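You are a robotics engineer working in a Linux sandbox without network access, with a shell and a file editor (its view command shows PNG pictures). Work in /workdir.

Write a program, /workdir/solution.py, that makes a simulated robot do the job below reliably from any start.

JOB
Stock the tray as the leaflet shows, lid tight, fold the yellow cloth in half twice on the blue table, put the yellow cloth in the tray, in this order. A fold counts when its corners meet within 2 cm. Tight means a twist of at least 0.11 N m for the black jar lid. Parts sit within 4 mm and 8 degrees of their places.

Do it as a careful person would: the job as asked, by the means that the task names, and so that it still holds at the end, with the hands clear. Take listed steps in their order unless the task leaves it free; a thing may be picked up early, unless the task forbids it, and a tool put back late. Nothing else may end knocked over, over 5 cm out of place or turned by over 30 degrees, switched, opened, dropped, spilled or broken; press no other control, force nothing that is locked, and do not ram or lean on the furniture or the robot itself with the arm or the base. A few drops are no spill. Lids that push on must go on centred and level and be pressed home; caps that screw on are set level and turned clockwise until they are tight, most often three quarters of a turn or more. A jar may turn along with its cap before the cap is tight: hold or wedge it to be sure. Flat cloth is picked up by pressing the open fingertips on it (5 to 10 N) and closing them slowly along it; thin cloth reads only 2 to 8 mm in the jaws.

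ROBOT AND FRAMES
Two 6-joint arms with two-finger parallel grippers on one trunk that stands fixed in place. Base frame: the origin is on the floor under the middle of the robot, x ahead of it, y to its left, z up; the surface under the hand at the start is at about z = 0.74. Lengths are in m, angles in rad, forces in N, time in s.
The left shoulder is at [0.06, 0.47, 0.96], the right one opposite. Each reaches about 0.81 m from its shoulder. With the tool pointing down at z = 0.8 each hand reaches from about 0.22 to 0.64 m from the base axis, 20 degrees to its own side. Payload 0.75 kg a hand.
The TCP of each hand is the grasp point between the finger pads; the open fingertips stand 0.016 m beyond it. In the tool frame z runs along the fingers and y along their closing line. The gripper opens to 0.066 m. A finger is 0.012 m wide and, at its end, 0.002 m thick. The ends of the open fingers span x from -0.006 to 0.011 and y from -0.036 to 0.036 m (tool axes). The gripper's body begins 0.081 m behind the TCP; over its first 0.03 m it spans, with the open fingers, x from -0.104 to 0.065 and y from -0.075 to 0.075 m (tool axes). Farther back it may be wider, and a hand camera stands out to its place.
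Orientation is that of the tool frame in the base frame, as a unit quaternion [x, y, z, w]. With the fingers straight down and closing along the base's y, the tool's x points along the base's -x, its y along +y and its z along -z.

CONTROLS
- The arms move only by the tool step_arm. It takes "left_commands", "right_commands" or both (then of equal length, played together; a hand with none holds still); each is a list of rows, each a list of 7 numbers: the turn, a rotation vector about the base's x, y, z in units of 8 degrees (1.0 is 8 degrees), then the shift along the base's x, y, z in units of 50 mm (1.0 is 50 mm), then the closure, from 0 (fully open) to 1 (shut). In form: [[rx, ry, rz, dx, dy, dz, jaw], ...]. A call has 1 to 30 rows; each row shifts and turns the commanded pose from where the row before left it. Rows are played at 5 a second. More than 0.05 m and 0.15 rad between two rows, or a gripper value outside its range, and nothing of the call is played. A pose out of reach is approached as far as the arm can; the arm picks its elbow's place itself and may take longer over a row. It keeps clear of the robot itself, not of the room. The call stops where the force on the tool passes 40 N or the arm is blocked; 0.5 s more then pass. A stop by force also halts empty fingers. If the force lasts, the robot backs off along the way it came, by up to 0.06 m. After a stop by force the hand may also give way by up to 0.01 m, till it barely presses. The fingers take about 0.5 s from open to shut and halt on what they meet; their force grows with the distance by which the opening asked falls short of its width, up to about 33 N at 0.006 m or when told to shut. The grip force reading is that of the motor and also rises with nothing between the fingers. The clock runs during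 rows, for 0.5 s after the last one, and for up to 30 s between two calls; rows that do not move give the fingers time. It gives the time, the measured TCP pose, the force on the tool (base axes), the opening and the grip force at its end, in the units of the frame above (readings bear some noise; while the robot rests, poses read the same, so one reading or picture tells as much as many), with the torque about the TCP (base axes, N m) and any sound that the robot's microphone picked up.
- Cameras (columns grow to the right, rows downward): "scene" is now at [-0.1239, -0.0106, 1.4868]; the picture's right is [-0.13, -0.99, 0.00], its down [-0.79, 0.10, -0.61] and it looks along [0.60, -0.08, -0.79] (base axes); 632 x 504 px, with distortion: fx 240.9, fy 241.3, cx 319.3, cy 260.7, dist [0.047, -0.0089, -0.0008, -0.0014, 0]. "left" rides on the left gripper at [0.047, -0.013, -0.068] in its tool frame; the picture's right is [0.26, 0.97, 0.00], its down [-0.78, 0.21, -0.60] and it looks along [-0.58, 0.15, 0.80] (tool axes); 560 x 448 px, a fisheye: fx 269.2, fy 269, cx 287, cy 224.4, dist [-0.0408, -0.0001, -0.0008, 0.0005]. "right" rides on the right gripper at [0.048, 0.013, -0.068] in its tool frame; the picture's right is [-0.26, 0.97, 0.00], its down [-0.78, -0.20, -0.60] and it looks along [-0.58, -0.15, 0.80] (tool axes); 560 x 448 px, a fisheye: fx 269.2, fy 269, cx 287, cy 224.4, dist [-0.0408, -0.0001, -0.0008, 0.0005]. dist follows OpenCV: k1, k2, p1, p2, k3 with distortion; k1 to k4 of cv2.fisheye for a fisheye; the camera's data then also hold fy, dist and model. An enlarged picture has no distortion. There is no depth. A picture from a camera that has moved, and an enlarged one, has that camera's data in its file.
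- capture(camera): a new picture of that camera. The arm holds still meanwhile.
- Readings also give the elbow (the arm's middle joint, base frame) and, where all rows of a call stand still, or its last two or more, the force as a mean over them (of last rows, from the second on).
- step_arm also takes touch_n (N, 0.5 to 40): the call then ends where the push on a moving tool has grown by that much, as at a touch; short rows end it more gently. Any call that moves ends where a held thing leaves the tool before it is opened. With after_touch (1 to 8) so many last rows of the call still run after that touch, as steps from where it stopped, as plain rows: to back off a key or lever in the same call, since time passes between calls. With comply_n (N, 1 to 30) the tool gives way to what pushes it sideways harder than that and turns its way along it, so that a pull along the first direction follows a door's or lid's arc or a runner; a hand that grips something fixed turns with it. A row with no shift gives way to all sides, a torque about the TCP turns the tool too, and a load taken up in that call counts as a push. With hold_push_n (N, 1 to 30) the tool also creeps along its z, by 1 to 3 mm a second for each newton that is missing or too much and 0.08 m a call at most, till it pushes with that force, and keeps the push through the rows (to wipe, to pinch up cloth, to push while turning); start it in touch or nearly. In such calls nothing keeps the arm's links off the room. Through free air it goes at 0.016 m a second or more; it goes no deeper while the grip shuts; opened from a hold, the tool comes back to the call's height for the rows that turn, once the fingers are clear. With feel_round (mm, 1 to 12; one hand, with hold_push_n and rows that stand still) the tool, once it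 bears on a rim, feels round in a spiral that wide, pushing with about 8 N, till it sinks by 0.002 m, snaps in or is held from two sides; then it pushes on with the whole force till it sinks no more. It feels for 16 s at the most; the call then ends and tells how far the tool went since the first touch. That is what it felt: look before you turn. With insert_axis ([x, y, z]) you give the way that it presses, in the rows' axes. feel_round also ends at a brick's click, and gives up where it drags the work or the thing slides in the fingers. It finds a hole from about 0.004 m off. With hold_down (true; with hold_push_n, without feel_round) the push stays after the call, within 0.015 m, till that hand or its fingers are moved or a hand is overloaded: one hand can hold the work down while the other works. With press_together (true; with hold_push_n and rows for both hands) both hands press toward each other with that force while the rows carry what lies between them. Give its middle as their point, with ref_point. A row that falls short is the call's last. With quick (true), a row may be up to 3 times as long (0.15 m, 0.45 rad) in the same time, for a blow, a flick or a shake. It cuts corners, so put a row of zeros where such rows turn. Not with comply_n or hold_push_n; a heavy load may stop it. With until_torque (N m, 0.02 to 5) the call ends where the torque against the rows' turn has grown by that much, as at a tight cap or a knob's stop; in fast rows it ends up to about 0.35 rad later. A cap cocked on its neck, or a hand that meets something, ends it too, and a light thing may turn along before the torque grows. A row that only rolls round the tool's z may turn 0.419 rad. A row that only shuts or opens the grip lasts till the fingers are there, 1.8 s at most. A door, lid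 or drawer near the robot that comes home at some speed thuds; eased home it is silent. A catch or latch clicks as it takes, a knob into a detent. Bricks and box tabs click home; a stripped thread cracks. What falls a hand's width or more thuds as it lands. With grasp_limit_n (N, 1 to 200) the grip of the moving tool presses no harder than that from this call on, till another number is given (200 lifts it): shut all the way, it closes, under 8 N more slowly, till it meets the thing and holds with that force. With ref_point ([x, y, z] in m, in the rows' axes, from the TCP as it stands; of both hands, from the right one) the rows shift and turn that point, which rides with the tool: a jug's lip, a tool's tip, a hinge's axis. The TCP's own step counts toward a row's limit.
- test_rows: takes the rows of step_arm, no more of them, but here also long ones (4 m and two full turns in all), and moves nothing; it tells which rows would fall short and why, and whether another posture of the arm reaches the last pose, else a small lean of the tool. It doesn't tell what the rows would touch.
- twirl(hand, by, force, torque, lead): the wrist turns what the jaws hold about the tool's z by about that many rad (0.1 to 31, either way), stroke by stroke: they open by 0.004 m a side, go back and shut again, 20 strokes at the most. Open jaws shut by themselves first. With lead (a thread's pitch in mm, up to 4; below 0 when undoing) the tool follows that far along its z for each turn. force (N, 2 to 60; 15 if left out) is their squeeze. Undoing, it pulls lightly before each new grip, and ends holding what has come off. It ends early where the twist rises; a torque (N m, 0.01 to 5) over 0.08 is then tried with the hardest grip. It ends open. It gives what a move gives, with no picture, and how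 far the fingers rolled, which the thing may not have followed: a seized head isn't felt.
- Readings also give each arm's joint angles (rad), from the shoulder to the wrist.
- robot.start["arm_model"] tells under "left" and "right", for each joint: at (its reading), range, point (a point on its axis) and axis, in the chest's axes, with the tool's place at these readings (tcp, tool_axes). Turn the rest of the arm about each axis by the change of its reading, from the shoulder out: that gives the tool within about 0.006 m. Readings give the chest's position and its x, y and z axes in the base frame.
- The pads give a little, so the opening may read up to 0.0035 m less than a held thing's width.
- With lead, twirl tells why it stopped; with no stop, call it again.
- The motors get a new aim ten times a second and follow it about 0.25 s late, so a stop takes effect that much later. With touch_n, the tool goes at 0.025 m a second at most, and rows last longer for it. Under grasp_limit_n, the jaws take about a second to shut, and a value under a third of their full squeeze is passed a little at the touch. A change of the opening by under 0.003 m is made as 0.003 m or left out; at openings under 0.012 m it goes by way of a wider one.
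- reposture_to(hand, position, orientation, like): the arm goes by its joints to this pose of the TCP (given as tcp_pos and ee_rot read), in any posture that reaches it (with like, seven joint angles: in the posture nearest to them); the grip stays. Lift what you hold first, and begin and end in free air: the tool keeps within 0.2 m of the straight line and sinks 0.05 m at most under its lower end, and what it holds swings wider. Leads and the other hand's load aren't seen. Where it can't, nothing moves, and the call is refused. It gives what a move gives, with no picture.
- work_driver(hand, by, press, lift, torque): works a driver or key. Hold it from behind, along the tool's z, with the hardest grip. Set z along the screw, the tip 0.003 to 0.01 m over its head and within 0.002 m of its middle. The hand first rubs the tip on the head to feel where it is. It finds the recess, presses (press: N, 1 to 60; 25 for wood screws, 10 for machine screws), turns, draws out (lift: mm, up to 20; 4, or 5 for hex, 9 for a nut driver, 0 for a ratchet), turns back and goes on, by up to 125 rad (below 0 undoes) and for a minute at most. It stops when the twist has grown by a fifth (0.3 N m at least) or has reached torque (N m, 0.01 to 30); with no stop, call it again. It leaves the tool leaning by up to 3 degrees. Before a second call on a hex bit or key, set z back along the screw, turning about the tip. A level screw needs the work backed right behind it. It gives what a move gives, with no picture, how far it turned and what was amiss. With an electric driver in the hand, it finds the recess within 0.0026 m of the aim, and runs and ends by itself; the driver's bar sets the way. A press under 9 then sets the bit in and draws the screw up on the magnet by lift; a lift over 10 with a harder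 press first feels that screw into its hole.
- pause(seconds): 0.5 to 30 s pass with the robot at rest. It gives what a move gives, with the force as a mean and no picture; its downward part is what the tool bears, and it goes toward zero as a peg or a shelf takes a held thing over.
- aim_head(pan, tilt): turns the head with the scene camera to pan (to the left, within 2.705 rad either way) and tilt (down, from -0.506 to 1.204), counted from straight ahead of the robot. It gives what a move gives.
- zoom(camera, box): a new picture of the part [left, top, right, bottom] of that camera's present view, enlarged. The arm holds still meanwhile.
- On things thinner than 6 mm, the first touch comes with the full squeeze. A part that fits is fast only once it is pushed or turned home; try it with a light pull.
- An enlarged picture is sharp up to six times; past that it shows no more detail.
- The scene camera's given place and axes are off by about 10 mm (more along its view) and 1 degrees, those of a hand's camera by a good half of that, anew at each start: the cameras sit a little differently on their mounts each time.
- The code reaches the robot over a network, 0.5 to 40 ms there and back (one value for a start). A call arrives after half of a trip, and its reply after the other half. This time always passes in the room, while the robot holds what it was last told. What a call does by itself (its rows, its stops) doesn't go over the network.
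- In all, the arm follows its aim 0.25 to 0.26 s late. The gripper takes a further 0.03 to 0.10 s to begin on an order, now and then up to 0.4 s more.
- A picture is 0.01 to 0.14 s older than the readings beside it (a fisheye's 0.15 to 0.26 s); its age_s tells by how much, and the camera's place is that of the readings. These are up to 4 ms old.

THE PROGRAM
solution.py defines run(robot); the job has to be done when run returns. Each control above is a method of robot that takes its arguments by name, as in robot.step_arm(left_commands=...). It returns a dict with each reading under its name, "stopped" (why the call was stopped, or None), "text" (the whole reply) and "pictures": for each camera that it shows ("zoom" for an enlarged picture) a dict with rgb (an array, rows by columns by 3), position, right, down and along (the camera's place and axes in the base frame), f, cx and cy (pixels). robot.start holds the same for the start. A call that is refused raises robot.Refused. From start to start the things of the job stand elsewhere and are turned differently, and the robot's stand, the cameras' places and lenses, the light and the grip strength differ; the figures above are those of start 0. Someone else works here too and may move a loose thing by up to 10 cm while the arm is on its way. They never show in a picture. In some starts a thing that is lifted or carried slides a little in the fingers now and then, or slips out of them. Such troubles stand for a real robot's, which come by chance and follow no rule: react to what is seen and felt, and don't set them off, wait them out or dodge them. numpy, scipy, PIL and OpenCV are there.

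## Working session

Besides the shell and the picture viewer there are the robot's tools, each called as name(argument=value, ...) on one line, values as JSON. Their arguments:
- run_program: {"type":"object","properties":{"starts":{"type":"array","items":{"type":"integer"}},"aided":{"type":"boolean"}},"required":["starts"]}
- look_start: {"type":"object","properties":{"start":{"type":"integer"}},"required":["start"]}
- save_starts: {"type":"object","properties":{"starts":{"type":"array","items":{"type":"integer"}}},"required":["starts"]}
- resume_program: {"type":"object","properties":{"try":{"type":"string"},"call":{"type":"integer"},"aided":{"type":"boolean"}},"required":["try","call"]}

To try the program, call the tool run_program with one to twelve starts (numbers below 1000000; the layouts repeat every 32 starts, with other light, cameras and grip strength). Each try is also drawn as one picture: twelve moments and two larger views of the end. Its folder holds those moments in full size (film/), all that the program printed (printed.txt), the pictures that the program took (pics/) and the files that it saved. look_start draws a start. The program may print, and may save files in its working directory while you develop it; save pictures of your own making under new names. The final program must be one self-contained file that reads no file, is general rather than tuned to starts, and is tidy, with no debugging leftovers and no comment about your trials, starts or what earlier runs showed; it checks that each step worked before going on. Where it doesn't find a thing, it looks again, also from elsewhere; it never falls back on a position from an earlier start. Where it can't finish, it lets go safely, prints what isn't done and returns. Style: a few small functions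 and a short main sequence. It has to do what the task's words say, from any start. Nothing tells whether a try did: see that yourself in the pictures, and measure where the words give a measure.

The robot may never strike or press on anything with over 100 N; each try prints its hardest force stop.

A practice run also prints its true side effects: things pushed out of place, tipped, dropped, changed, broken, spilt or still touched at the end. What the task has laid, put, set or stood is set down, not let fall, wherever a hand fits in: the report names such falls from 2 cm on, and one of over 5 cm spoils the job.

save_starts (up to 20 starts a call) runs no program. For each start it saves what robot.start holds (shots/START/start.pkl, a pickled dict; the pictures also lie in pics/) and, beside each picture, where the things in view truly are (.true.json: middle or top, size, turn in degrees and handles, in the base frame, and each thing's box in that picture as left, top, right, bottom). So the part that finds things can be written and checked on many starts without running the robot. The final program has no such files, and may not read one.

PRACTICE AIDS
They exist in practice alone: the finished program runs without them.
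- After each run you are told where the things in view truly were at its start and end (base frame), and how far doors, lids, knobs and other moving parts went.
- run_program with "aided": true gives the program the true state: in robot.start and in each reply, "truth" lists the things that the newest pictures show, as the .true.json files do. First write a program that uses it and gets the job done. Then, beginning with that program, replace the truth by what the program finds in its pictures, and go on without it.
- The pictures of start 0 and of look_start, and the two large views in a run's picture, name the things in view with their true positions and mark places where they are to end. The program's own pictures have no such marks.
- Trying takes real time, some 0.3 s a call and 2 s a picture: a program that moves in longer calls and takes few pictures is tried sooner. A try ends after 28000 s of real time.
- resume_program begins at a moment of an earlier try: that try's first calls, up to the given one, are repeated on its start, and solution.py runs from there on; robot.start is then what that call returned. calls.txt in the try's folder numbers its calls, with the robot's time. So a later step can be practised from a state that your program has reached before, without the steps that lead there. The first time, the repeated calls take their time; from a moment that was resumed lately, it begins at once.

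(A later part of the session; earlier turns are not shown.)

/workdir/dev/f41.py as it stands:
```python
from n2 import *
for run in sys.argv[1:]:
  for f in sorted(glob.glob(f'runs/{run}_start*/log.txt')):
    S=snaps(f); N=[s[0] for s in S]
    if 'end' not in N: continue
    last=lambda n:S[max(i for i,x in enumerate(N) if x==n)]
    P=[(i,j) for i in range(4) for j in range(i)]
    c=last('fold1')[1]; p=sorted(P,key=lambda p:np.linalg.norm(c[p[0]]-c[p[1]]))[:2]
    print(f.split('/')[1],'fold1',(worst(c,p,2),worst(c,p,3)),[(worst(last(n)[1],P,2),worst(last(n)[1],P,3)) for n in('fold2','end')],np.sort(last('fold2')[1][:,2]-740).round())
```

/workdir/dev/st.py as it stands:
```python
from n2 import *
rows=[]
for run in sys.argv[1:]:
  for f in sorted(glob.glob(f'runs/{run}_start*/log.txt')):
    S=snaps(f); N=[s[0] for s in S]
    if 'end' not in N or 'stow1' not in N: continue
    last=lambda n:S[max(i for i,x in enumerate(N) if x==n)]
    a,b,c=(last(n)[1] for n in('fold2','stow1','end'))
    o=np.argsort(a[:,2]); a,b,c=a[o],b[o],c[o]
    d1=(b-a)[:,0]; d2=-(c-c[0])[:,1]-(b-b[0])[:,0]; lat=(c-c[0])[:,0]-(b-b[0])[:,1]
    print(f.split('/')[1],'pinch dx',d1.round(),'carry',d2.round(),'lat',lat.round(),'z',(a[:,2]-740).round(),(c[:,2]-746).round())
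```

```bash
cd /workdir; for r in 039 040 041 042 043 044; do echo $r $(ls -d runs/${r}_* | wc -l) $(grep -l "snap fold2" runs/${r}_*/log.txt | wc -l); done; python3 dev/f41.py 041 042 043 2>&1 | tail -60; python3 dev/st.py 041 042 043 044 2>&1 | tail -60
```

```text
039 12 6
040 12 0
041 12 8
042 12 10
043 12 11
044 12 11
041_start128 fold1 (11, 19) [(44, 44), (44, 44)] [ 1.  1.  5. 26.]
041_start129 fold1 (15, 16) [(23, 24), (29, 29)] [ 1.  6. 11. 13.]
041_start130 fold1 (3, 13) [(20, 23), (20, 22)] [ 1.  1.  8. 12.]
041_start132 fold1 (4, 7) [(17, 18), (21, 22)] [1. 1. 6. 9.]
041_start134 fold1 (12, 18) [(13, 18), (8, 18)] [ 1. 12. 14. 15.]
041_start135 fold1 (9, 10) [(24, 24), (32, 32)] [2. 4. 4. 8.]
041_start137 fold1 (13, 14) [(18, 22), (21, 22)] [ 4.  4.  8. 16.]
041_start141 fold1 (18, 18) [(32, 34), (36, 37)] [ 5.  6. 12. 23.]
042_start115 fold1 (10, 10) [(37, 37), (28, 34)] [ 1.  3.  7. 24.]
042_start118 fold1 (15, 17) [(32, 33), (31, 31)] [ 1.  4.  8. 10.]
042_start128 fold1 (19, 23) [(41, 41), (33, 38)] [ 1.  1.  9. 29.]
042_start129 fold1 (14, 22) [(48, 48), (41, 41)] [ 6.  6.  7. 26.]
042_start130 fold1 (13, 16) [(8, 22), (15, 23)] [ 1.  7. 17. 22.]
042_start132 fold1 (13, 14) [(24, 33), (29, 35)] [ 1.  2. 27. 29.]
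042_start134 fold1 (14, 14) [(11, 33), (18, 37)] [ 1.  2. 24. 33.]
042_start135 fold1 (16, 16) [(21, 27), (16, 24)] [ 2.  4. 17. 23.]
042_start136 fold1 (14, 16) [(35, 39), (35, 40)] [ 1.  3. 17. 21.]
042_start142 fold1 (9, 9) [(42, 44), (32, 33)] [ 3.  5. 16. 26.]
043_start163 fold1 (21, 22) [(18, 19), (14, 17)] [1. 4. 6. 9.]
043_start171 fold1 (13, 14) [(28, 29), (21, 21)] [ 1.  7.  8. 11.]
043_start172 fold1 (23, 25) [(26, 41), (40, 50)] [ 1. 13. 14. 33.]
043_start175 fold1 (19, 19) [(23, 26), (29, 30)] [ 1.  5. 14. 15.]
043_start176 fold1 (8, 11) [(110, 110), (101, 101)] [1. 2. 3. 5.]
043_start177 fold1 (27, 31) [(34, 34), (25, 26)] [ 1.  3. 10. 13.]
043_start178 fold1 (13, 14) [(19, 25), (14, 20)] [ 5. 13. 19. 21.]
043_start180 fold1 (15, 15) [(38, 38), (45, 45)] [ 1.  1.  4. 14.]
043_start181 fold1 (20, 20) [(18, 23), (22, 25)] [ 1.  6. 12. 15.]
043_start185 fold1 (4, 5) [(33, 34), (17, 23)] [ 1.  1.  4. 11.]
043_start186 fold1 (13, 14) [(22, 24), (13, 18)] [ 1.  9. 12. 13.]
041_start128 pinch dx [-11. -10. -11.  -7.] carry [-0.  4. -3.  6.] lat [ 0. -1.  2. -5.] z [ 1.  1.  5. 26.] [ 1.  1.  5. 28.]
041_start129 pinch dx [-6. -4. -5. -2.] carry [-0.  6.  5.  8.] lat [0. 4. 1. 4.] z [ 1.  6. 11. 13.] [ 4.  5. 12. 11.]
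041_start130 pinch dx [-9. -8. -8. -8.] carry [-0. -1.  6.  5.] lat [ 0. -1.  1.  0.] z [ 1.  1.  8. 12.] [ 2.  1.  8. 11.]
041_start132 pinch dx [-14. -14. -10.  -7.] carry [-0.  4.  6.  4.] lat [0. 2. 0. 0.] z [1. 1. 6. 9.] [2. 4. 8. 9.]
041_start134 pinch dx [-4. -5. -4. -3.] carry [-0.  8. 11.  9.] lat [0. 2. 5. 5.] z [ 1. 12. 14. 15.] [ 1. 18. 16. 17.]
041_start135 pinch dx [-11. -11. -11.  -8.] carry [-0.  5.  2. 10.] lat [0. 1. 2. 4.] z [2. 4. 4. 8.] [4. 4. 5. 4.]
041_start137 pinch dx [-21. -21. -21. -18.] carry [-0.  1. -4.  9.] lat [0. 0. 7. 8.] z [ 4.  4.  8. 16.] [ 4.  3.  6. 11.]
041_start141 pinch dx [-18. -25. -24. -15.] carry [-0. -3.  2. -2.] lat [ 0. -4. -5. -2.] z [ 5.  6. 12. 23.] [ 6.  7. 15. 21.]
042_start115 pinch dx [10. 11. 10.  8.] carry [ -0.  17. -47.  -9.] lat [ 0. 14. 14. 25.] z [ 1.  3.  7. 24.] [ 1.  3. 20. 31.]
042_start118 pinch dx [18. 18. 19. 19.] carry [-0. 60. 32. 59.] lat [  0. -16.  18.   1.] z [ 1.  4.  8. 10.] [ 1.  4. 11.  9.]
042_start128 pinch dx [6. 8. 8. 6.] carry [ -0. -63. -31. -11.] lat [ 0. 37. 21. 21.] z [ 1.  1.  9. 29.] [ 1.  1.  5. 27.]
042_start129 pinch dx [ 7. 10. 10.  6.] carry [-0. 61. 71. 43.] lat [  0. -48. -46.   3.] z [ 6.  6.  7. 26.] [ 6.  6.  7. 27.]
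042_start130 pinch dx [5. 4. 4. 4.] carry [-0. 11. 19. 20.] lat [  0. -11.   4.  -6.] z [ 1.  7. 17. 22.] [ 1.  7. 16. 18.]
042_start132 pinch dx [2. 2. 1. 0.] carry [ -0.  16. -10.  36.] lat [ 0. 21. -2. 28.] z [ 1.  2. 27. 29.] [ 3.  2. 27. 28.]
042_start134 pinch dx [9. 9. 8. 8.] carry [-0. -4. 10. 23.] lat [ 0.  0. 27. 11.] z [ 1.  2. 24. 33.] [ 1.  3. 25. 34.]
042_start135 pinch dx [8. 7. 7. 8.] carry [-0.  6. 15. 19.] lat [  0. -26. -22. -24.] z [ 2.  4. 17. 23.] [ 5.  2. 17. 22.]
042_start136 pinch dx [ 1.  1. -3.  0.] carry [ -0.   6. -19. -32.] lat [ 0. 20. 67. 34.] z [ 1.  3. 17. 21.] [ 1. 11. 21. 30.]
042_start142 pinch dx [13. 14. 14. 14.] carry [ -0.  11. -59. -17.] lat [ 0. -1. 16.  8.] z [ 3.  5. 16. 26.] [ 5.  4. 12. 21.]
043_start163 pinch dx [-15. -15. -13. -12.] carry [-0.  1.  5.  3.] lat [ 0.  0.  2. -1.] z [1. 4. 6. 9.] [ 1.  6.  7. 10.]
043_start171 pinch dx [ -7. -10. -12. -11.] carry [-0.  5.  2. -2.] lat [ 0.  1. -1. -2.] z [ 1.  7.  8. 11.] [6. 7. 7. 9.]
043_start172 pinch dx [4. 3. 4. 2.] carry [-0. 14. 16. 16.] lat [ 0. -1.  0. -1.] z [ 1. 13. 14. 33.] [ 2. 11. 13. 32.]
043_start175 pinch dx [-10. -11.  -7. -10.] carry [-0.  1.  3.  1.] lat [ 0.  4. -1.  2.] z [ 1.  5. 14. 15.] [ 1.  6. 10. 16.]
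043_start176 pinch dx [-15. -14. -11.  -4.] carry [ -0.   1. -10.  10.] lat [ 0. -2.  5.  6.] z [1. 2. 3. 5.] [1. 1. 3. 5.]
043_start177 pinch dx [-16. -12. -15. -10.] carry [-0.  6. -5.  8.] lat [ 0.  3. -1.  5.] z [ 1.  3. 10. 13.] [ 2.  8. 10. 14.]
043_start178 pinch dx [-18. -19. -18. -16.] carry [-0.  3.  6. 11.] lat [0. 1. 2. 4.] z [ 5. 13. 19. 21.] [ 5. 14. 20. 19.]
043_start180 pinch dx [-18. -19. -19. -18.] carry [-0.  2. 10. 14.] lat [0. 0. 6. 4.] z [ 1.  1.  4. 14.] [ 1.  1.  4. 13.]
043_start181 pinch dx [-19. -18. -14. -15.] carry [-0. -0.  1.  5.] lat [ 0. -1. -2. -1.] z [ 1.  6. 12. 15.] [ 1. 12. 12. 20.]
043_start185 pinch dx [-4. -5. -5. -3.] carry [-0. 14.  6. 15.] lat [0. 6. 4. 5.] z [ 1.  1.  4. 11.] [ 1.  7.  3. 17.]
043_start186 pinch dx [-19. -15. -14. -13.] carry [-0. -2.  5.  3.] lat [0. 2. 2. 0.] z [ 1.  9. 12. 13.] [ 1.  9. 13. 14.]
044_start194 pinch dx [-8. -7. -6. -3.] carry [ -0.  -2. -16.  -4.] lat [ 0.  1. -5.  4.] z [ 1.  9. 11. 19.] [ 1. 10. 11. 15.]
044_start196 pinch dx [-12. -14. -13. -13.] carry [-0.  1.  1.  1.] lat [0. 5. 0. 0.] z [ 1.  6. 10. 22.] [ 1.  5. 11. 22.]
044_start200 pinch dx [-12.  -8. -13. -12.] carry [-0. 10.  2.  1.] lat [ 0.  0. -3. -3.] z [ 1.  7.  8. 11.] [ 1.  9. 11. 14.]
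044_start202 pinch dx [-5. -5. -2. -5.] carry [-0. 21. 26.  2.] lat [  0. -31. -41.  -8.] z [1. 1. 3. 9.] [18.  1.  3. 24.]
044_start204 pinch dx [-15. -16. -16. -16.] carry [-0.  5.  8.  5.] lat [0. 1. 2. 4.] z [ 1.  3.  6. 20.] [ 1.  3.  7. 19.]
044_start206 pinch dx [-11. -10. -11. -10.] carry [-0. -9. -1. -1.] lat [ 0. -1.  1. -2.] z [1. 1. 4. 8.] [ 3.  2.  7. 12.]
044_start27 pinch dx [-12. -12.  -7.  -6.] carry [-0.  3.  7.  7.] lat [ 0. -6. -2. -1.] z [ 1.  4.  4. 11.] [ 1. 10.  9. 13.]
044_start28 pinch dx [-9. -9. -8. -7.] carry [ -0. -13.   1.   1.] lat [0. 0. 3. 1.] z [ 1.  1.  5. 16.] [ 8.  3.  9. 18.]
044_start29 pinch dx [-5. -5. -4. -3.] carry [-0.  9. 14. 12.] lat [0. 7. 6. 4.] z [ 1.  1. 13. 21.] [ 1.  5. 12. 19.]
044_start30 pinch dx [-7. -9. -9. -9.] carry [-0. 10. 11.  9.] lat [ 0.  1.  1. -1.] z [ 1.  1.  6. 10.] [ 1.  3.  7. 13.]
044_start31 pinch dx [-6. -5. -7. -5.] carry [-0. 19.  8. 26.] lat [0. 0. 1. 6.] z [ 2.  4.  8. 25.] [ 1.  6. 10. 24.]
```

```bash
cd /workdir; for d in runs/043_* runs/044_*; do echo $d $(stat -c %y $d/p0000_scene.png | cut -c12-19) $(stat -c %y $d/log.txt | cut -c12-19) $(tail -1 $d/log.txt | cut -d']' -f1) $(ls $d/p*.png | wc -l); done; cat dev/h44.py; cat dev/h44b.py; ls runs/044_start27 | grep -v "^p0\|snap" | head -20
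```

```text
runs/043_start163 07:27:51 08:02:50 [637 t=835 133
runs/043_start171 07:27:50 07:59:01 [593 t=771 128
runs/043_start172 07:27:51 08:04:58 [768 t=966 159
runs/043_start175 07:27:51 08:07:16 [787 t=1012 159
runs/043_start176 07:28:21 07:57:00 [565 t=716 123
runs/043_start177 07:28:23 08:02:16 [622 t=826 130
runs/043_start178 07:28:22 07:57:13 [598 t=742 129
runs/043_start180 07:27:51 07:58:51 [647 t=802 135
runs/043_start181 07:28:22 08:13:22 [812 t=1102 159
runs/043_start184 07:27:50 08:11:42 [782 t=1046 144
runs/043_start185 07:28:18 08:00:12 [615 t=804 131
runs/043_start186 07:28:20 08:00:11 [671 t=839 141
runs/044_start194 08:47:50 09:13:06 [297 t=447 71
runs/044_start196 08:47:52 09:15:43 [333 t=514 76
runs/044_start197 08:48:34 09:14:28 [301 t=474 56
runs/044_start200 08:47:52 09:27:38 [407 t=635 84
runs/044_start202 08:47:50 09:09:42 [284 t=450 66
runs/044_start204 08:48:30 09:12:30 [301 t=461 67
runs/044_start206 08:48:32 09:13:22 [300 t=489 71
runs/044_start27 08:47:52 09:15:29 [322 t=502 75
runs/044_start28 08:48:33 09:12:24 [279 t=435 68
runs/044_start29 08:47:51 09:14:27 [298 t=480 71
runs/044_start30 08:48:31 09:13:40 [303 t=472 71
runs/044_start31 08:48:34 09:16:15 [349 t=539 78
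import re,sys,glob,numpy as np
np.set_printoptions(suppress=True,linewidth=220)
def events(f):
    out=[]
    for l in open(f):
        n=int(l[1:].split()[0]) if l.startswith('[') else 0
        m=re.search(r'\] state (\w+) (\[\[.*?\]\]) (\[.*\])',l)
        if m: out.append((m[1],np.array(eval(m[2]))*1000,eval(m[3].replace('np.float64','')),n))
        m=re.search(r'\] snap (\w+) \((\[\[.*?\]\]), ([0-9.]+)\)',l)
        if m: out.append((m[1],np.array(eval(m[2]))*1000,None,n))
    return out
I=lambda v:str(np.round(v).astype(int).tolist()).replace(' ','').ljust(10)
if __name__=='__main__':
 for f in sorted(glob.glob(f'runs/{sys.argv[1]}_start*/log.txt')):
  E=events(f); txt=open(f).read(); print(f.split('/')[1],re.search(r'variant (.*)',txt)[1][14:], re.findall(r'\] trouble (.*)',txt))
  for i,e in enumerate(E):
    if e[0]=='fold1':
        c=e[1]; o=np.argsort(c[:,1])[::-1]; l,r=sorted(o[:2],key=lambda k:c[k,2]),sorted(o[2:],key=lambda k:c[k,2]); print('   fold1 top-bottom L',I((c[l[1]]-c[l[0]])[:2]),'R',I((c[r[1]]-c[r[0]])[:2]))
    if not e[0].startswith('flat'): continue
    c=e[1]; o=np.argsort(c[:,0]); near,far=o[:2],o[2:]
    if e[0]=='flat1': near,far=near[np.argsort(-c[near,1])],far[np.argsort(-c[far,1])]
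    else: near,far=near[np.argsort(c[near,2])],far[np.argsort(c[far,2])]
    print('  ',e[0],'len',I(c[far,0]-c[near,0]),'' if e[0]=='flat1' else 'B-A near '+I((c[near[1]]-c[near[0]])[:2])+' far '+I((c[far[1]]-c[far[0]])[:2]))
    for s in E[i+1:]:
        d=s[1]
        if s[0] in('down','closed','risen'):
            t=np.array([a[1] for a in s[2]])*1000; tt=t if e[0]=='flat1' else t[[0,0]]
            print('      ',s[0].ljust(7),'pred',I(d[near,0]+d[far,0]-2*tt[:,0]),'moved',I(d[near,0]-c[near,0]),I(d[far,0]-c[far,0]),'lat',I(d[near,1]-d[far,1]),'w',[round(a[2]*1000,1) for a in s[2]] if s[0]!='down' else [a[3] for a in s[2]])
        elif s[0] in('hang','drawn','low','fold1','fold2','stow1','end'):
            g=d[near]-d[far]
            if s[0]=='end': g=np.c_[-g[:,1],g[:,0],g[:,2]]
            print('      ',s[0].ljust(7),I(g[0]),I(g[1]),'' if e[0]=='flat1' else 'worst %d'%max(np.linalg.norm((d[a]-d[b])[:2]) for a in range(4) for b in range(a)))
            if s[0] in('fold1','end'): break
        else: break
from h44 import *
def rot(v,a): a=np.radians(a); return np.c_[v[:,0]*np.cos(a)+v[:,1]*np.sin(a),-v[:,0]*np.sin(a)+v[:,1]*np.cos(a),v[:,2]]
for f in sorted(glob.glob(f'runs/{sys.argv[1]}_start*/log.txt')):
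  E=events(f); txt=open(f).read(); N=[e[0] for e in E]
  if 'flat2' not in N: continue
  last=lambda n:E[max(i for i,x in enumerate(N) if x==n)]
  B=set(np.argsort(last('flat1')[1][:,0])[:2]) if 'flat1' in N else set(np.argsort(last('lay')[1][:,0])[2:])
  c=last('flat2')[1]; near=set(np.argsort(c[:,0])[:2]); ALL={0,1,2,3}
  o=[(ALL-B-near).pop(),(B-near).pop(),(B&near).pop(),(near-B).pop()]   # A far, B far, B near, A near
  o=[o[1],o[0],o[3],o[2]]  # hang fold: layers from the bottom: B far, A far, A near, B near
  yaw=float(re.findall(r'ridge left .* (\S+)',txt)[-1]); print(f.split('/')[1],'H1' if 'flat1' in N else 'F1','yaw',yaw,re.findall(r'\] bear \w+ (\[.*?\])',txt)[-2:])
  i0=max(i for i,x in enumerate(N) if x=='flat2'); t=np.array(last('down')[2][0][1])*1000
  r=rot(c[o]-t,yaw); print('    flat   ',*[I(v[:2]) for v in r]); r0=r
  for s in E[i0+1:]:
    d=s[1][o]
    if s[0] in('closed','risen'):
        r=rot(d-np.array(s[2][0][1])*1000,yaw); print('   ',s[0].ljust(7),*[I(v[:2]) for v in r],'pred',I([-r[0,0]+r[1,0],-r[1,0]*0-r[2,0]*-1*-1*0+r[2,0]+r[1,0],r[3,0]+r[1,0]]),[round(a[2]*1000,1) for a in s[2]])
    if s[0] in('fold2','end'):
        g=d-d[1]
        if s[0]=='end': g=np.c_[-g[:,1],g[:,0],g[:,2]]
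        print('   ',s[0].ljust(7),*[I(v[:2]) for v in g],'z',I(d[:,2]-740),'worst %d'%max(np.linalg.norm((d[a]-d[b])[:2]) for a in range(4) for b in range(a)))
0085_cloth.state
0194_edge.state
0259_turned.state
0300_fold2.state
calls.txt
film
film.png
log.pkl
log.txt
pics
printed.txt
solution.py
```

```bash
cd /workdir; python3 dev/h44.py 044 2>&1 | tail -70; python3 dev/h44b.py 044 2>&1 | tail -70
```

```text
       low     [20,0,4]   [-4,-7,16] worst 25
       fold2   [20,0,4]   [-3,-7,15] worst 24
       stow1   [21,-1,4]  [-1,-7,15] worst 24
       end     [22,2,1]   [13,-6,15] worst 24
044_start29  'hang1': 1, 'high': True} []
   flat1 len [307,304]  
       down    pred [0,-10]    moved [1,1]      [0,0]      lat [-17,-35]  w [-0.72, -0.01]
       closed  pred [-1,-10]   moved [13,12]    [-15,-14]  lat [-19,-31]  w [2.3, 2.1]
       risen   pred [4,-14]    moved [28,28]    [-32,-32]  lat [-13,-30]  w [2.3, 2.1]
       hang    [-33,-9,12] [-8,-17,-10] 
       drawn   [6,-4,17]  [-11,-17,9] 
       low     [7,-3,17]  [-11,-16,8] 
       fold1   [7,-4,18]  [-10,-17,8] 
   fold1 top-bottom L [7,-4]     R [-10,-17] 
   flat2 len [297,309]  B-A near [-15,11]   far [-3,-7]   
       down    pred [10,-8]    moved [2,2]      [0,0]      lat [-21,-2]   w [-0.18, 0.13]
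       closed  pred [21,-2]    moved [20,20]    [-10,-15]  lat [-19,-1]   w [3.5, 6.4]
       risen   pred [26,3]     moved [40,41]    [-32,-38]  lat [-6,11]    w [3.2, 4.1]
       hang    [-2,11,42] [-32,19,12] worst 37
       drawn   [38,10,12] [4,6,19]   worst 39
       hang    [-8,9,43]  [-28,16,14] worst 32
       drawn   [40,7,12]  [4,5,20]   worst 40
       low     [39,9,12]  [4,5,20]   worst 40
       fold2   [39,9,12]  [4,5,20]   worst 40
       stow1   [40,9,11]  [6,5,19]   worst 41
       end     [45,8,7]   [18,9,18]  worst 45
044_start30  'hang1': 1, 'high': False} []
   flat1 len [306,309]  
       down    pred [-1,-11]   moved [0,1]      [0,0]      lat [-21,-16]  w [-0.11, 0.02]
       closed  pred [-14,-10]  moved [12,15]    [-27,-13]  lat [-29,-21]  w [2.1, 1.9]
       risen   pred [-9,-11]   moved [28,26]    [-41,-32]  lat [-19,-15]  w [2.1, 1.9]
       hang    [-13,-18,-5] [-8,-7,-3] 
       drawn   [-7,-15,7] [-2,-6,7]  
       low     [-7,-16,7] [-2,-6,7]  
       fold1   [-8,-16,7] [-2,-6,7]  
   fold1 top-bottom L [-8,-16]   R [-2,-6]   
   flat2 len [314,303]  B-A near [-5,1]     far [-16,6]   
       down    pred [-5,-27]   moved [2,1]      [0,0]      lat [-3,-7]    w [-0.41, 0.31]
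       closed  pred [-4,-28]   moved [17,18]    [-12,-16]  lat [-4,-9]    w [3.3, 4.0]
       risen   pred [-6,-29]   moved [28,30]    [-40,-44]  lat [-7,-11]   w [2.9, 3.4]
       hang    [-4,2,-2]  [-13,3,-16] worst 13
       drawn   [-6,2,2]   [-16,-4,9] worst 22
       hang    [-5,0,-1]  [-14,-1,-11] worst 18
       drawn   [-5,0,5]   [-14,-5,10] worst 22
       low     [-5,-1,5]  [-14,-5,9] worst 22
       fold2   [-5,-1,5]  [-14,-5,9] worst 22
       stow1   [-5,0,4]   [-16,-3,8] worst 23
       end     [-4,0,4]   [-7,-4,12] worst 13
044_start31  'hang1': 1, 'high': True} []
   flat1 len [304,281]  
       down    pred [-13,13]   moved [0,1]      [0,0]      lat [-8,-1]    w [-0.58, 0.12]
       closed  pred [-12,17]   moved [13,14]    [-13,-13]  lat [-6,1]     w [1.8, 2.0]
       risen   pred [-6,17]    moved [23,29]    [-32,-31]  lat [-10,-1]   w [1.8, 2.0]
       hang    [-28,8,-7] [-32,13,8] 
       drawn   [-7,-1,11] [21,15,20] 
       low     [-7,-2,11] [20,15,20] 
       fold1   [-6,-1,11] [20,15,20] 
   fold1 top-bottom L [-6,-1]    R [20,15]   
   flat2 len [313,296]  B-A near [15,-19]   far [-2,8]    
       down    pred [-1,14]    moved [0,2]      [0,0]      lat [-1,-28]   w [-0.47, 0.66]
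       closed  pred [-1,5]     moved [14,16]    [-13,-22]  lat [-10,-39]  w [2.7, 2.2]
       risen   pred [-2,4]     moved [18,21]    [-52,-62]  lat [-30,-58]  w [2.5, 2.2]
       hang    [4,-17,-1] [-33,-43,-2] worst 54
       drawn   [-6,-8,-4] [-7,-46,22] worst 46
       hang    [7,-19,-2] [-38,-43,0] worst 57
       drawn   [-7,-12,-4] [-5,-47,23] worst 47
       low     [-7,-12,-4] [-5,-47,23] worst 47
       fold2   [-8,-12,-4] [-2,-48,23] worst 48
       stow1   [-6,-13,-4] [-1,-48,23] worst 48
       end     [5,-14,-4] [25,-42,23] worst 48
044_start194 H1 yaw 3.2 ['[ 0.9 -0.2 -3.9 -0.2 -0.4  0.5]', '[ 1.9  4.6 -3.5  1.  -0.7 -0.2]']
    flat    [146,25]   [160,24]   [-154,24]  [-157,26] 
    closed  [136,28]   [150,29]   [-136,27]  [-140,29]  pred [14,14,10] [6.9, 9.2]
    risen   [114,23]   [129,23]   [-125,17]  [-123,18]  pred [15,4,6]   [1.9, 2.9]
    fold2   [48,59]    [0,0]      [-1,-9]    [31,48]    z [11,9,1,19] worst 83
    end     [35,48]    [0,0]      [0,-10]    [33,48]    z [17,16,7,21] worst 67
044_start196 H1 yaw 2.0 ['[ 1.1 -2.4 -4.  -1.  -0.5  0.2]', '[ 0.7  1.1 -4.5  0.7 -0.8  0. ]']
    flat    [142,22]   [164,20]   [-148,27]  [-153,23] 
    closed  [127,26]   [149,24]   [-129,33]  [-133,29]  pred [22,20,16] [7.0, 7.9]
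    risen   [110,18]   [132,16]   [-103,36]  [-109,32]  pred [22,29,23] [2.2, 3.0]
    fold2   [27,-6]    [0,0]      [11,15]    [7,19]     z [6,10,1,22] worst 32
    end     [26,-2]    [0,0]      [11,15]    [7,19]     z [11,17,7,28] worst 28
044_start200 F1 yaw 2.8 ['[ 2.6 -2.6 -4.4 -0.6 -0.7  0.4]', '[ 0.7 -0.1 -3.6  1.1 -0.7 -0.2]']
    flat    [160,29]   [156,26]   [-158,31]  [-147,22] 
    closed  [148,34]   [145,32]   [-142,36]  [-133,27]  pred [-3,2,12]  [5.2, 3.4]
    risen   [136,30]   [133,30]   [-129,33]  [-119,24]  pred [-3,3,14]  [2.6, 3.2]
    fold2   [9,7]      [0,0]      [-3,2]     [3,-9]     z [1,8,11,7] worst 17
    end     [8,10]     [0,0]      [-3,2]     [16,-6]    z [7,17,20,15] worst 20
044_start202 F1 yaw 2.7 ['[ 1.   0.4 -2.5 -0.5 -0.4  0.4]', '[ 3.1  3.4 -3.   1.  -1.  -0.1]']
    flat    [146,23]   [137,20]   [-163,27]  [-159,23] 
    closed  [137,24]   [128,21]   [-147,28]  [-142,24]  pred [-9,-20,-15] [8.7, 3.8]
    risen   [114,24]   [106,21]   [-123,32]  [-118,28]  pred [-8,-17,-12] [8.4, 2.9]
    fold2   [38,82]    [0,0]      [-2,13]    [45,91]    z [1,1,9,3]  worst 101
    end     [59,51]    [0,0]      [0,4]      [74,50]    z [7,24,30,9] worst 89
044_start204 F1 yaw 1.9 ['[ 3.1 -2.6 -3.1 -1.2 -0.9  0.6]', '[ 2.7  3.  -2.8  0.8 -0.8 -0.8]']
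    flat    [154,34]   [156,26]   [-156,20]  [-154,34] 
    closed  [144,37]   [146,27]   [-141,19]  [-139,31]  pred [2,5,7]    [4.3, 3.7]
    risen   [127,35]   [130,26]   [-126,15]  [-121,28]  pred [3,4,8]    [4.0, 3.7]
    fold2   [5,9]      [0,0]      [-5,-10]   [5,6]      z [1,3,6,20] worst 21
    end     [1,7]      [0,0]      [-2,-9]    [5,9]      z [7,9,13,25] worst 19
044_start206 H1 yaw 2.0 ['[ 1.7 -3.3 -3.9 -0.7 -0.5  0.7]', '[ 1.9  1.6 -3.7  1.1 -0.7 -0.6]']
    flat    [148,27]   [157,26]   [-154,27]  [-161,31] 
    closed  [134,28]   [143,29]   [-142,30]  [-150,31]  pred [8,1,-7]   [8.9, 6.6]
    risen   [108,20]   [117,21]   [-120,29]  [-127,30]  pred [9,-2,-9]  [2.6, 2.6]
    fold2   [9,9]      [0,0]      [0,5]      [-3,11]    z [1,4,1,8]  worst 12
    end     [2,7]      [0,0]      [1,4]      [-2,8]     z [8,13,9,18] worst 8
044_start27 H1 yaw 3.2 ['[ 1.3 -5.2 -3.  -0.9 -0.9  0.3]', '[ 1.5  3.1 -3.3  0.4 -0.9 -0.4]']
    flat    [153,29]   [160,38]   [-151,34]  [-147,37] 
    closed  [138,36]   [149,44]   [-132,39]  [-127,40]  pred [11,18,22] [3.9, 3.9]
    risen   [118,28]   [134,36]   [-111,41]  [-107,42]  pred [16,24,28] [3.5, 3.9]
    fold2   [16,-2]    [0,0]      [7,5]      [13,7]     z [1,4,4,11] worst 16
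    end     [13,2]     [0,0]      [16,6]     [23,9]     z [7,16,15,19] worst 24
044_start28 H1 yaw 5.7 ['[ 0.2 -2.1 -4.7 -0.9 -0.7  0.3]', '[ 2.5  1.4 -4.   0.5 -0.5 -0.5]']
    flat    [149,19]   [159,22]   [-157,29]  [-158,26] 
    closed  [129,32]   [144,40]   [-138,30]  [-139,27]  pred [15,6,5]   [3.7, 7.8]
    risen   [104,30]   [128,37]   [-117,35]  [-117,31]  pred [25,11,11] [3.1, 7.4]
    fold2   [24,6]     [0,0]      [20,0]     [21,-1]    z [1,1,5,16] worst 24
    end     [11,6]     [0,0]      [22,2]     [24,0]     z [9,14,15,24] worst 24
044_start29 H1 yaw 1.2 ['[ 1.4 -1.8 -3.4 -0.6 -0.6  0.2]', '[ 3.7  3.6 -2.8  1.  -0.6 -0.7]']
    flat    [150,25]   [153,32]   [-144,17]  [-159,28] 
    closed  [137,28]   [145,35]   [-122,21]  [-137,32]  pred [8,23,8]   [3.5, 6.4]
    risen   [117,24]   [126,28]   [-99,27]   [-113,39]  pred [9,28,14]  [3.2, 4.1]
    fold2   [19,16]    [0,0]      [39,9]     [23,21]    z [1,1,13,21] worst 40
    end     [10,10]    [0,0]      [45,8]     [28,19]    z [7,11,18,25] worst 45
044_start30 H1 yaw 2.6 ['[ 2.3 -2.8 -3.9 -0.8 -0.9  0.5]', '[ 2.   2.6 -2.4  1.1 -0.7 -0.3]']
    flat    [139,26]   [154,20]   [-159,31]  [-164,32] 
    closed  [122,28]   [142,22]   [-143,31]  [-147,32]  pred [20,-1,-5] [3.3, 4.0]
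    risen   [102,29]   [121,22]   [-125,26]  [-128,28]  pred [20,-3,-6] [2.9, 3.4]
    fold2   [14,11]    [0,0]      [-5,-1]    [0,6]      z [1,1,6,10] worst 22
    end     [6,9]      [0,0]      [-4,0]     [-1,5]     z [7,9,13,19] worst 13
044_start31 H1 yaw 0.8 ['[ 2.6 -3.8 -3.8 -1.  -0.9  0.4]', '[-2.1  3.3 -3.5  1.2 -1.1 -0.5]']
    flat    [154,35]   [156,27]   [-157,30]  [-142,11] 
    closed  [132,47]   [143,37]   [-143,31]  [-126,11]  pred [11,0,16]  [2.7, 2.2]
    risen   [109,56]   [121,44]   [-122,18]  [-105,1]   pred [12,-1,17] [2.5, 2.2]
    fold2   [11,16]    [0,0]      [-8,-12]   [9,-32]    z [2,8,4,25] worst 48
    end     [4,14]     [0,0]      [5,-14]    [29,-28]   z [7,16,12,30] worst 48
```

```bash
cd /workdir; cat dev/kink.py; cat dev/sn44.py; cat dev/n2.py | head -30; python3 dev/sn44.py 044 flat1,fold1,flat2,fold2 0.62 196 27 28 30 2>&1 | tail
```

```text
from replay import *
import re
items=[]
for run in sorted(sum([glob.glob(f'runs/{r}_*') for r in sys.argv[1:]],[])):
    T=open(f'{run}/log.txt').read(); m=re.search(r'\[(\d+) t=\d+\] (?:snap lay \(|state flat1 )(\[\[.*?\]\])',T)
    if not m: continue
    n=int(m[1]); c=np.array(eval(m[2])); log=load(run); L={e[0]:e for e in log}
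    b=restore(None,open(sorted(glob.glob(f'{run}/*.state'))[-1],'rb').read()); v=View(withpics(run,L[n])['pictures']['zoom'],b.correction)
    holds={k:[] for k in range(4)}
    for p in re.finditer(r'\[(\d+) t=(\d+)\] pinch (\w+) .* width ([0-9.]+) \d tips \[(.*?)\] truth \((\[\[.*?\]\])',T):
        if int(p[1])>n or float(p[4])<0.0008: continue
        d=length(np.array(eval(p[6]))-np.array(p[5].split(),float)); 
        end=next((e[3]['time'] for e in log if e[0]>int(p[1]) and e[1]=='step_arm' and e[3][p[3]+'_grip_width']>0.012),1e9)
        if d.min()<0.04: holds[d.argmin()].append((round(end-int(p[2])+4),round(d.min()*1000),round(float(p[4])*1000,1)))
    for k in np.argsort(c[:,0])[:2]:
        side=1 if c[k,1]>c[:,1].mean() else -1
        g=c[k]+plane_grid((-0.025,-0.025),(0.045,0.045),0.0004,0)[::-1,::-1]*[1,-side,1]; g[...,2]=0.742
        img=np.uint8(sample(v.rgb,v.project(g))).copy(); h=holds[k]
        cv2.putText(img,' '.join(f'{x[0]}/{x[1]}' for x in h),(2,14),0,0.5,(0,0,0),1,cv2.LINE_AA); cv2.putText(img,run[6:8]+'_'+run.split('start')[1]+'LR'[side<0],(2,170),0,0.45,(255,255,255),1,cv2.LINE_AA)
        cv2.circle(img,(62,112) if side<0 else (112,112),2,(255,0,0),-1) if 0 else 0
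        items.append((sum(x[0] for x in h),img[:,::-1].copy() if 0 else img))
items.sort(key=lambda x:x[0]); print(len(items)); save('/tmp/m.png',*[i[1] for i in items],cols=11)
import sys,glob,cv2,numpy as np
from h44 import events
run,names,scale=sys.argv[1],sys.argv[2].split(','),float(sys.argv[3]); rows=[]
for s in sys.argv[4:]:
    d=f'runs/{run}_start{s}'; E=events(d+'/log.txt'); row=[]
    for name in names:
        k=-1
        if name[-1] in 'ab': k={'a':0,'b':-1}[name[-1]]; name=name[:-1]
        e=[e for e in E if e[0]==name]
        img=np.zeros((504,632,3),np.uint8)
        if e:
            n=e[k][3]; f=[f for m in range(n,n-3,-1) for f in glob.glob(f'{d}/{m:04d}_snap.png')+glob.glob(f'{d}/p{m:04d}_zoom.png')]
            if f: img=cv2.resize(cv2.imread(f[0]),(632,504))
        cv2.putText(img,f'{s} {name}',(5,495),0,1.0,(0,255,255),2); row.append(cv2.resize(img,None,fx=scale,fy=scale,interpolation=cv2.INTER_AREA))
    rows.append(np.hstack(row))
cv2.imwrite('/tmp/m.png',np.vstack(rows))
import re,sys,glob,numpy as np
np.set_printoptions(suppress=True,linewidth=200)
def snaps(f):
    out=[]
    for l in open(f):
        m=re.search(r'\] snap (\w+) \((\[\[.*?\]\]), ([0-9.]+)\) \[.*?\] (.*)',l)
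        if m:
            tips={s:np.array(eval(v)) for s,v in re.findall(r"\('(\w+)', array\((\[.*?\])\)",m[4])}
            out.append((m[1],np.array(eval(m[2]))*1000,{k:v*1000 for k,v in tips.items()}))
        m=re.search(r'\] aim (\d) (\[\[.*\]\]) (-?\d+)',l)
        if m: out.append(('aim'+m[1],np.array(eval(m[2]))*1000,{}))
    return out
def worst(c,pairs,d): return round(max(np.linalg.norm((c[i]-c[j])[:d]) for i,j in pairs))
if __name__=='__main__':
  for f in sorted(glob.glob(f'runs/{sys.argv[1]}_start*/log.txt')):
    S=snaps(f); N=[s[0] for s in S]
    if 'fold2' not in N: continue
    last=lambda n,before=None:S[max(i for i,x in enumerate(N[:before]) if x==n)]
    k1=max(i for i,x in enumerate(N) if x=='fold1')
    lay=last('lay')[1]; moving1=set(np.argsort(lay[:,0])[2:]); t=last('turned')[1]; near=set(np.argsort(t[:,0])[:2])
    # layers from the bottom
    order=[({0,1,2,3}-moving1-near).pop(),(moving1-near).pop(),(moving1&near).pop(),(near-moving1).pop()]
    P=[(i,j) for i in range(4) for j in range(i)]
    print(f.split('/')[1],'order',order)
    t=t[order]; print('   turned far',(t[1]-t[0]).round(),' near',(t[2]-t[3]).round())
    aim=last('aim2')[1][0]
    for n in ('gathered','over','held','fold2'):
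        _,c,tips=last(n); c=c[order]; o=np.r_[aim[:2],740]
        print(f'   {n:8s}',' '.join(str((x-o).round().astype(int)).ljust(16) for x in c),' L',(tips['left']-o).round() if tips else '', (worst(c,P,2),worst(c,P,3)) if n=='fold2' else '')
    if 'end' in N: c=last('end')[1][order]; print('   end     ',' '.join(str(np.array([(x-c[0])[1],-(x-c[0])[0],x[2]-746]).round().astype(int)).ljust(16) for x in c),(worst(c,P,2),worst(c,P,3)))
```

View /tmp/m.png

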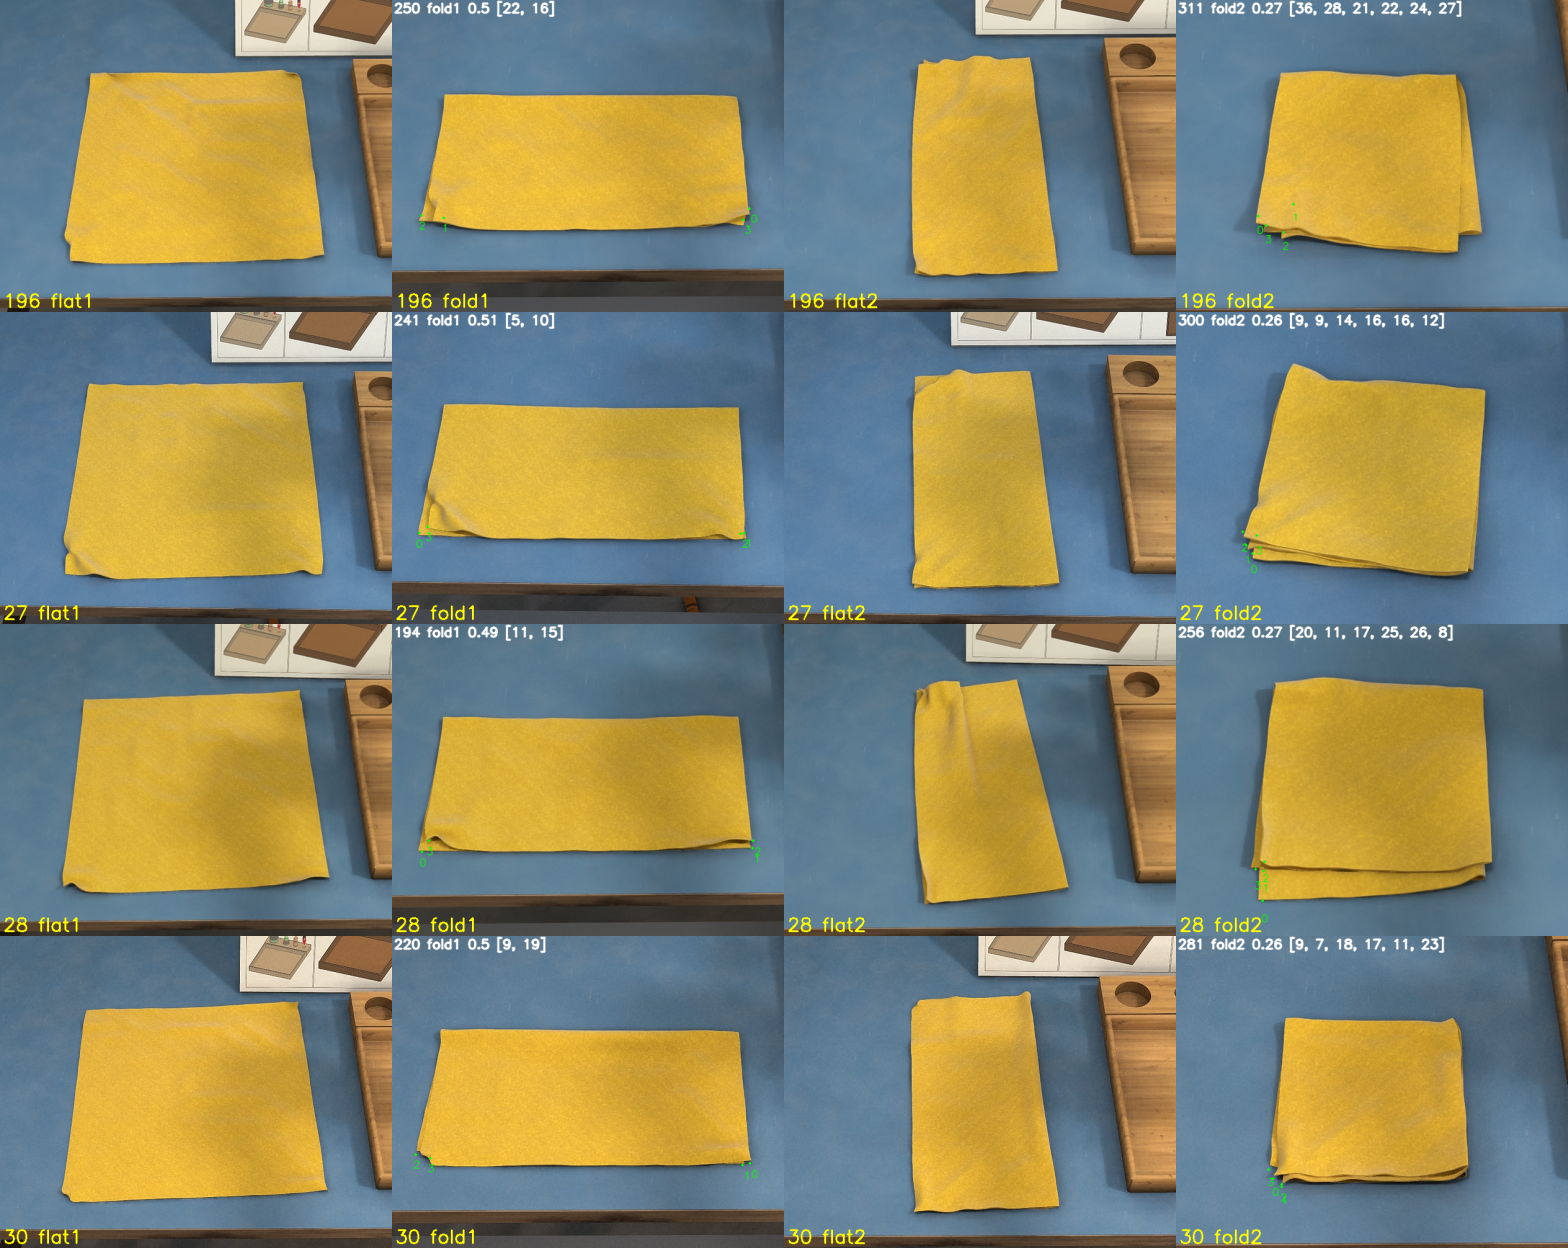

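```bash
cd /workdir; cat dev/snapn.py; python3 dev/snapn.py 043 6 0.42 turned 163 171 172 175 176 177 178 180 181 184 185 186
```

```text
import sys,glob,cv2,numpy as np,re
# snapn.py run cols scale names(comma) starts...
run,cols,scale,names=sys.argv[1],int(sys.argv[2]),float(sys.argv[3]),sys.argv[4].split(','); imgs=[]
for s in sys.argv[5:]:
    s,_,rng=s.partition(':'); lo,hi=map(int,rng.split('-')) if rng else (0,1e9)
    d=f'/workdir/runs/{run}_start{s}'
    for l in open(d+'/log.txt'):
        m=re.match(r'\[(\d+) t=(\d+)\] snap (\w+)',l)
        if m and m.group(3) in names and lo<=int(m.group(1))<=hi:
            i=cv2.imread(f'{d}/{int(m.group(1)):04d}_snap.png'); i=cv2.resize(i,None,fx=scale,fy=scale,interpolation=cv2.INTER_AREA); cv2.putText(i,s,(4,i.shape[0]-6),0,0.7,(0,255,255),2); imgs.append(i)
h=max(i.shape[0] for i in imgs); w=max(i.shape[1] for i in imgs); out=np.zeros((h*-(-len(imgs)//cols),w*cols,3),np.uint8)
for k,i in enumerate(imgs): out[k//cols*h:k//cols*h+i.shape[0],k%cols*w:k%cols*w+i.shape[1]]=i
cv2.imwrite('/tmp/m.png',out); print(out.shape,len(imgs))
(424, 1590, 3) 11
```

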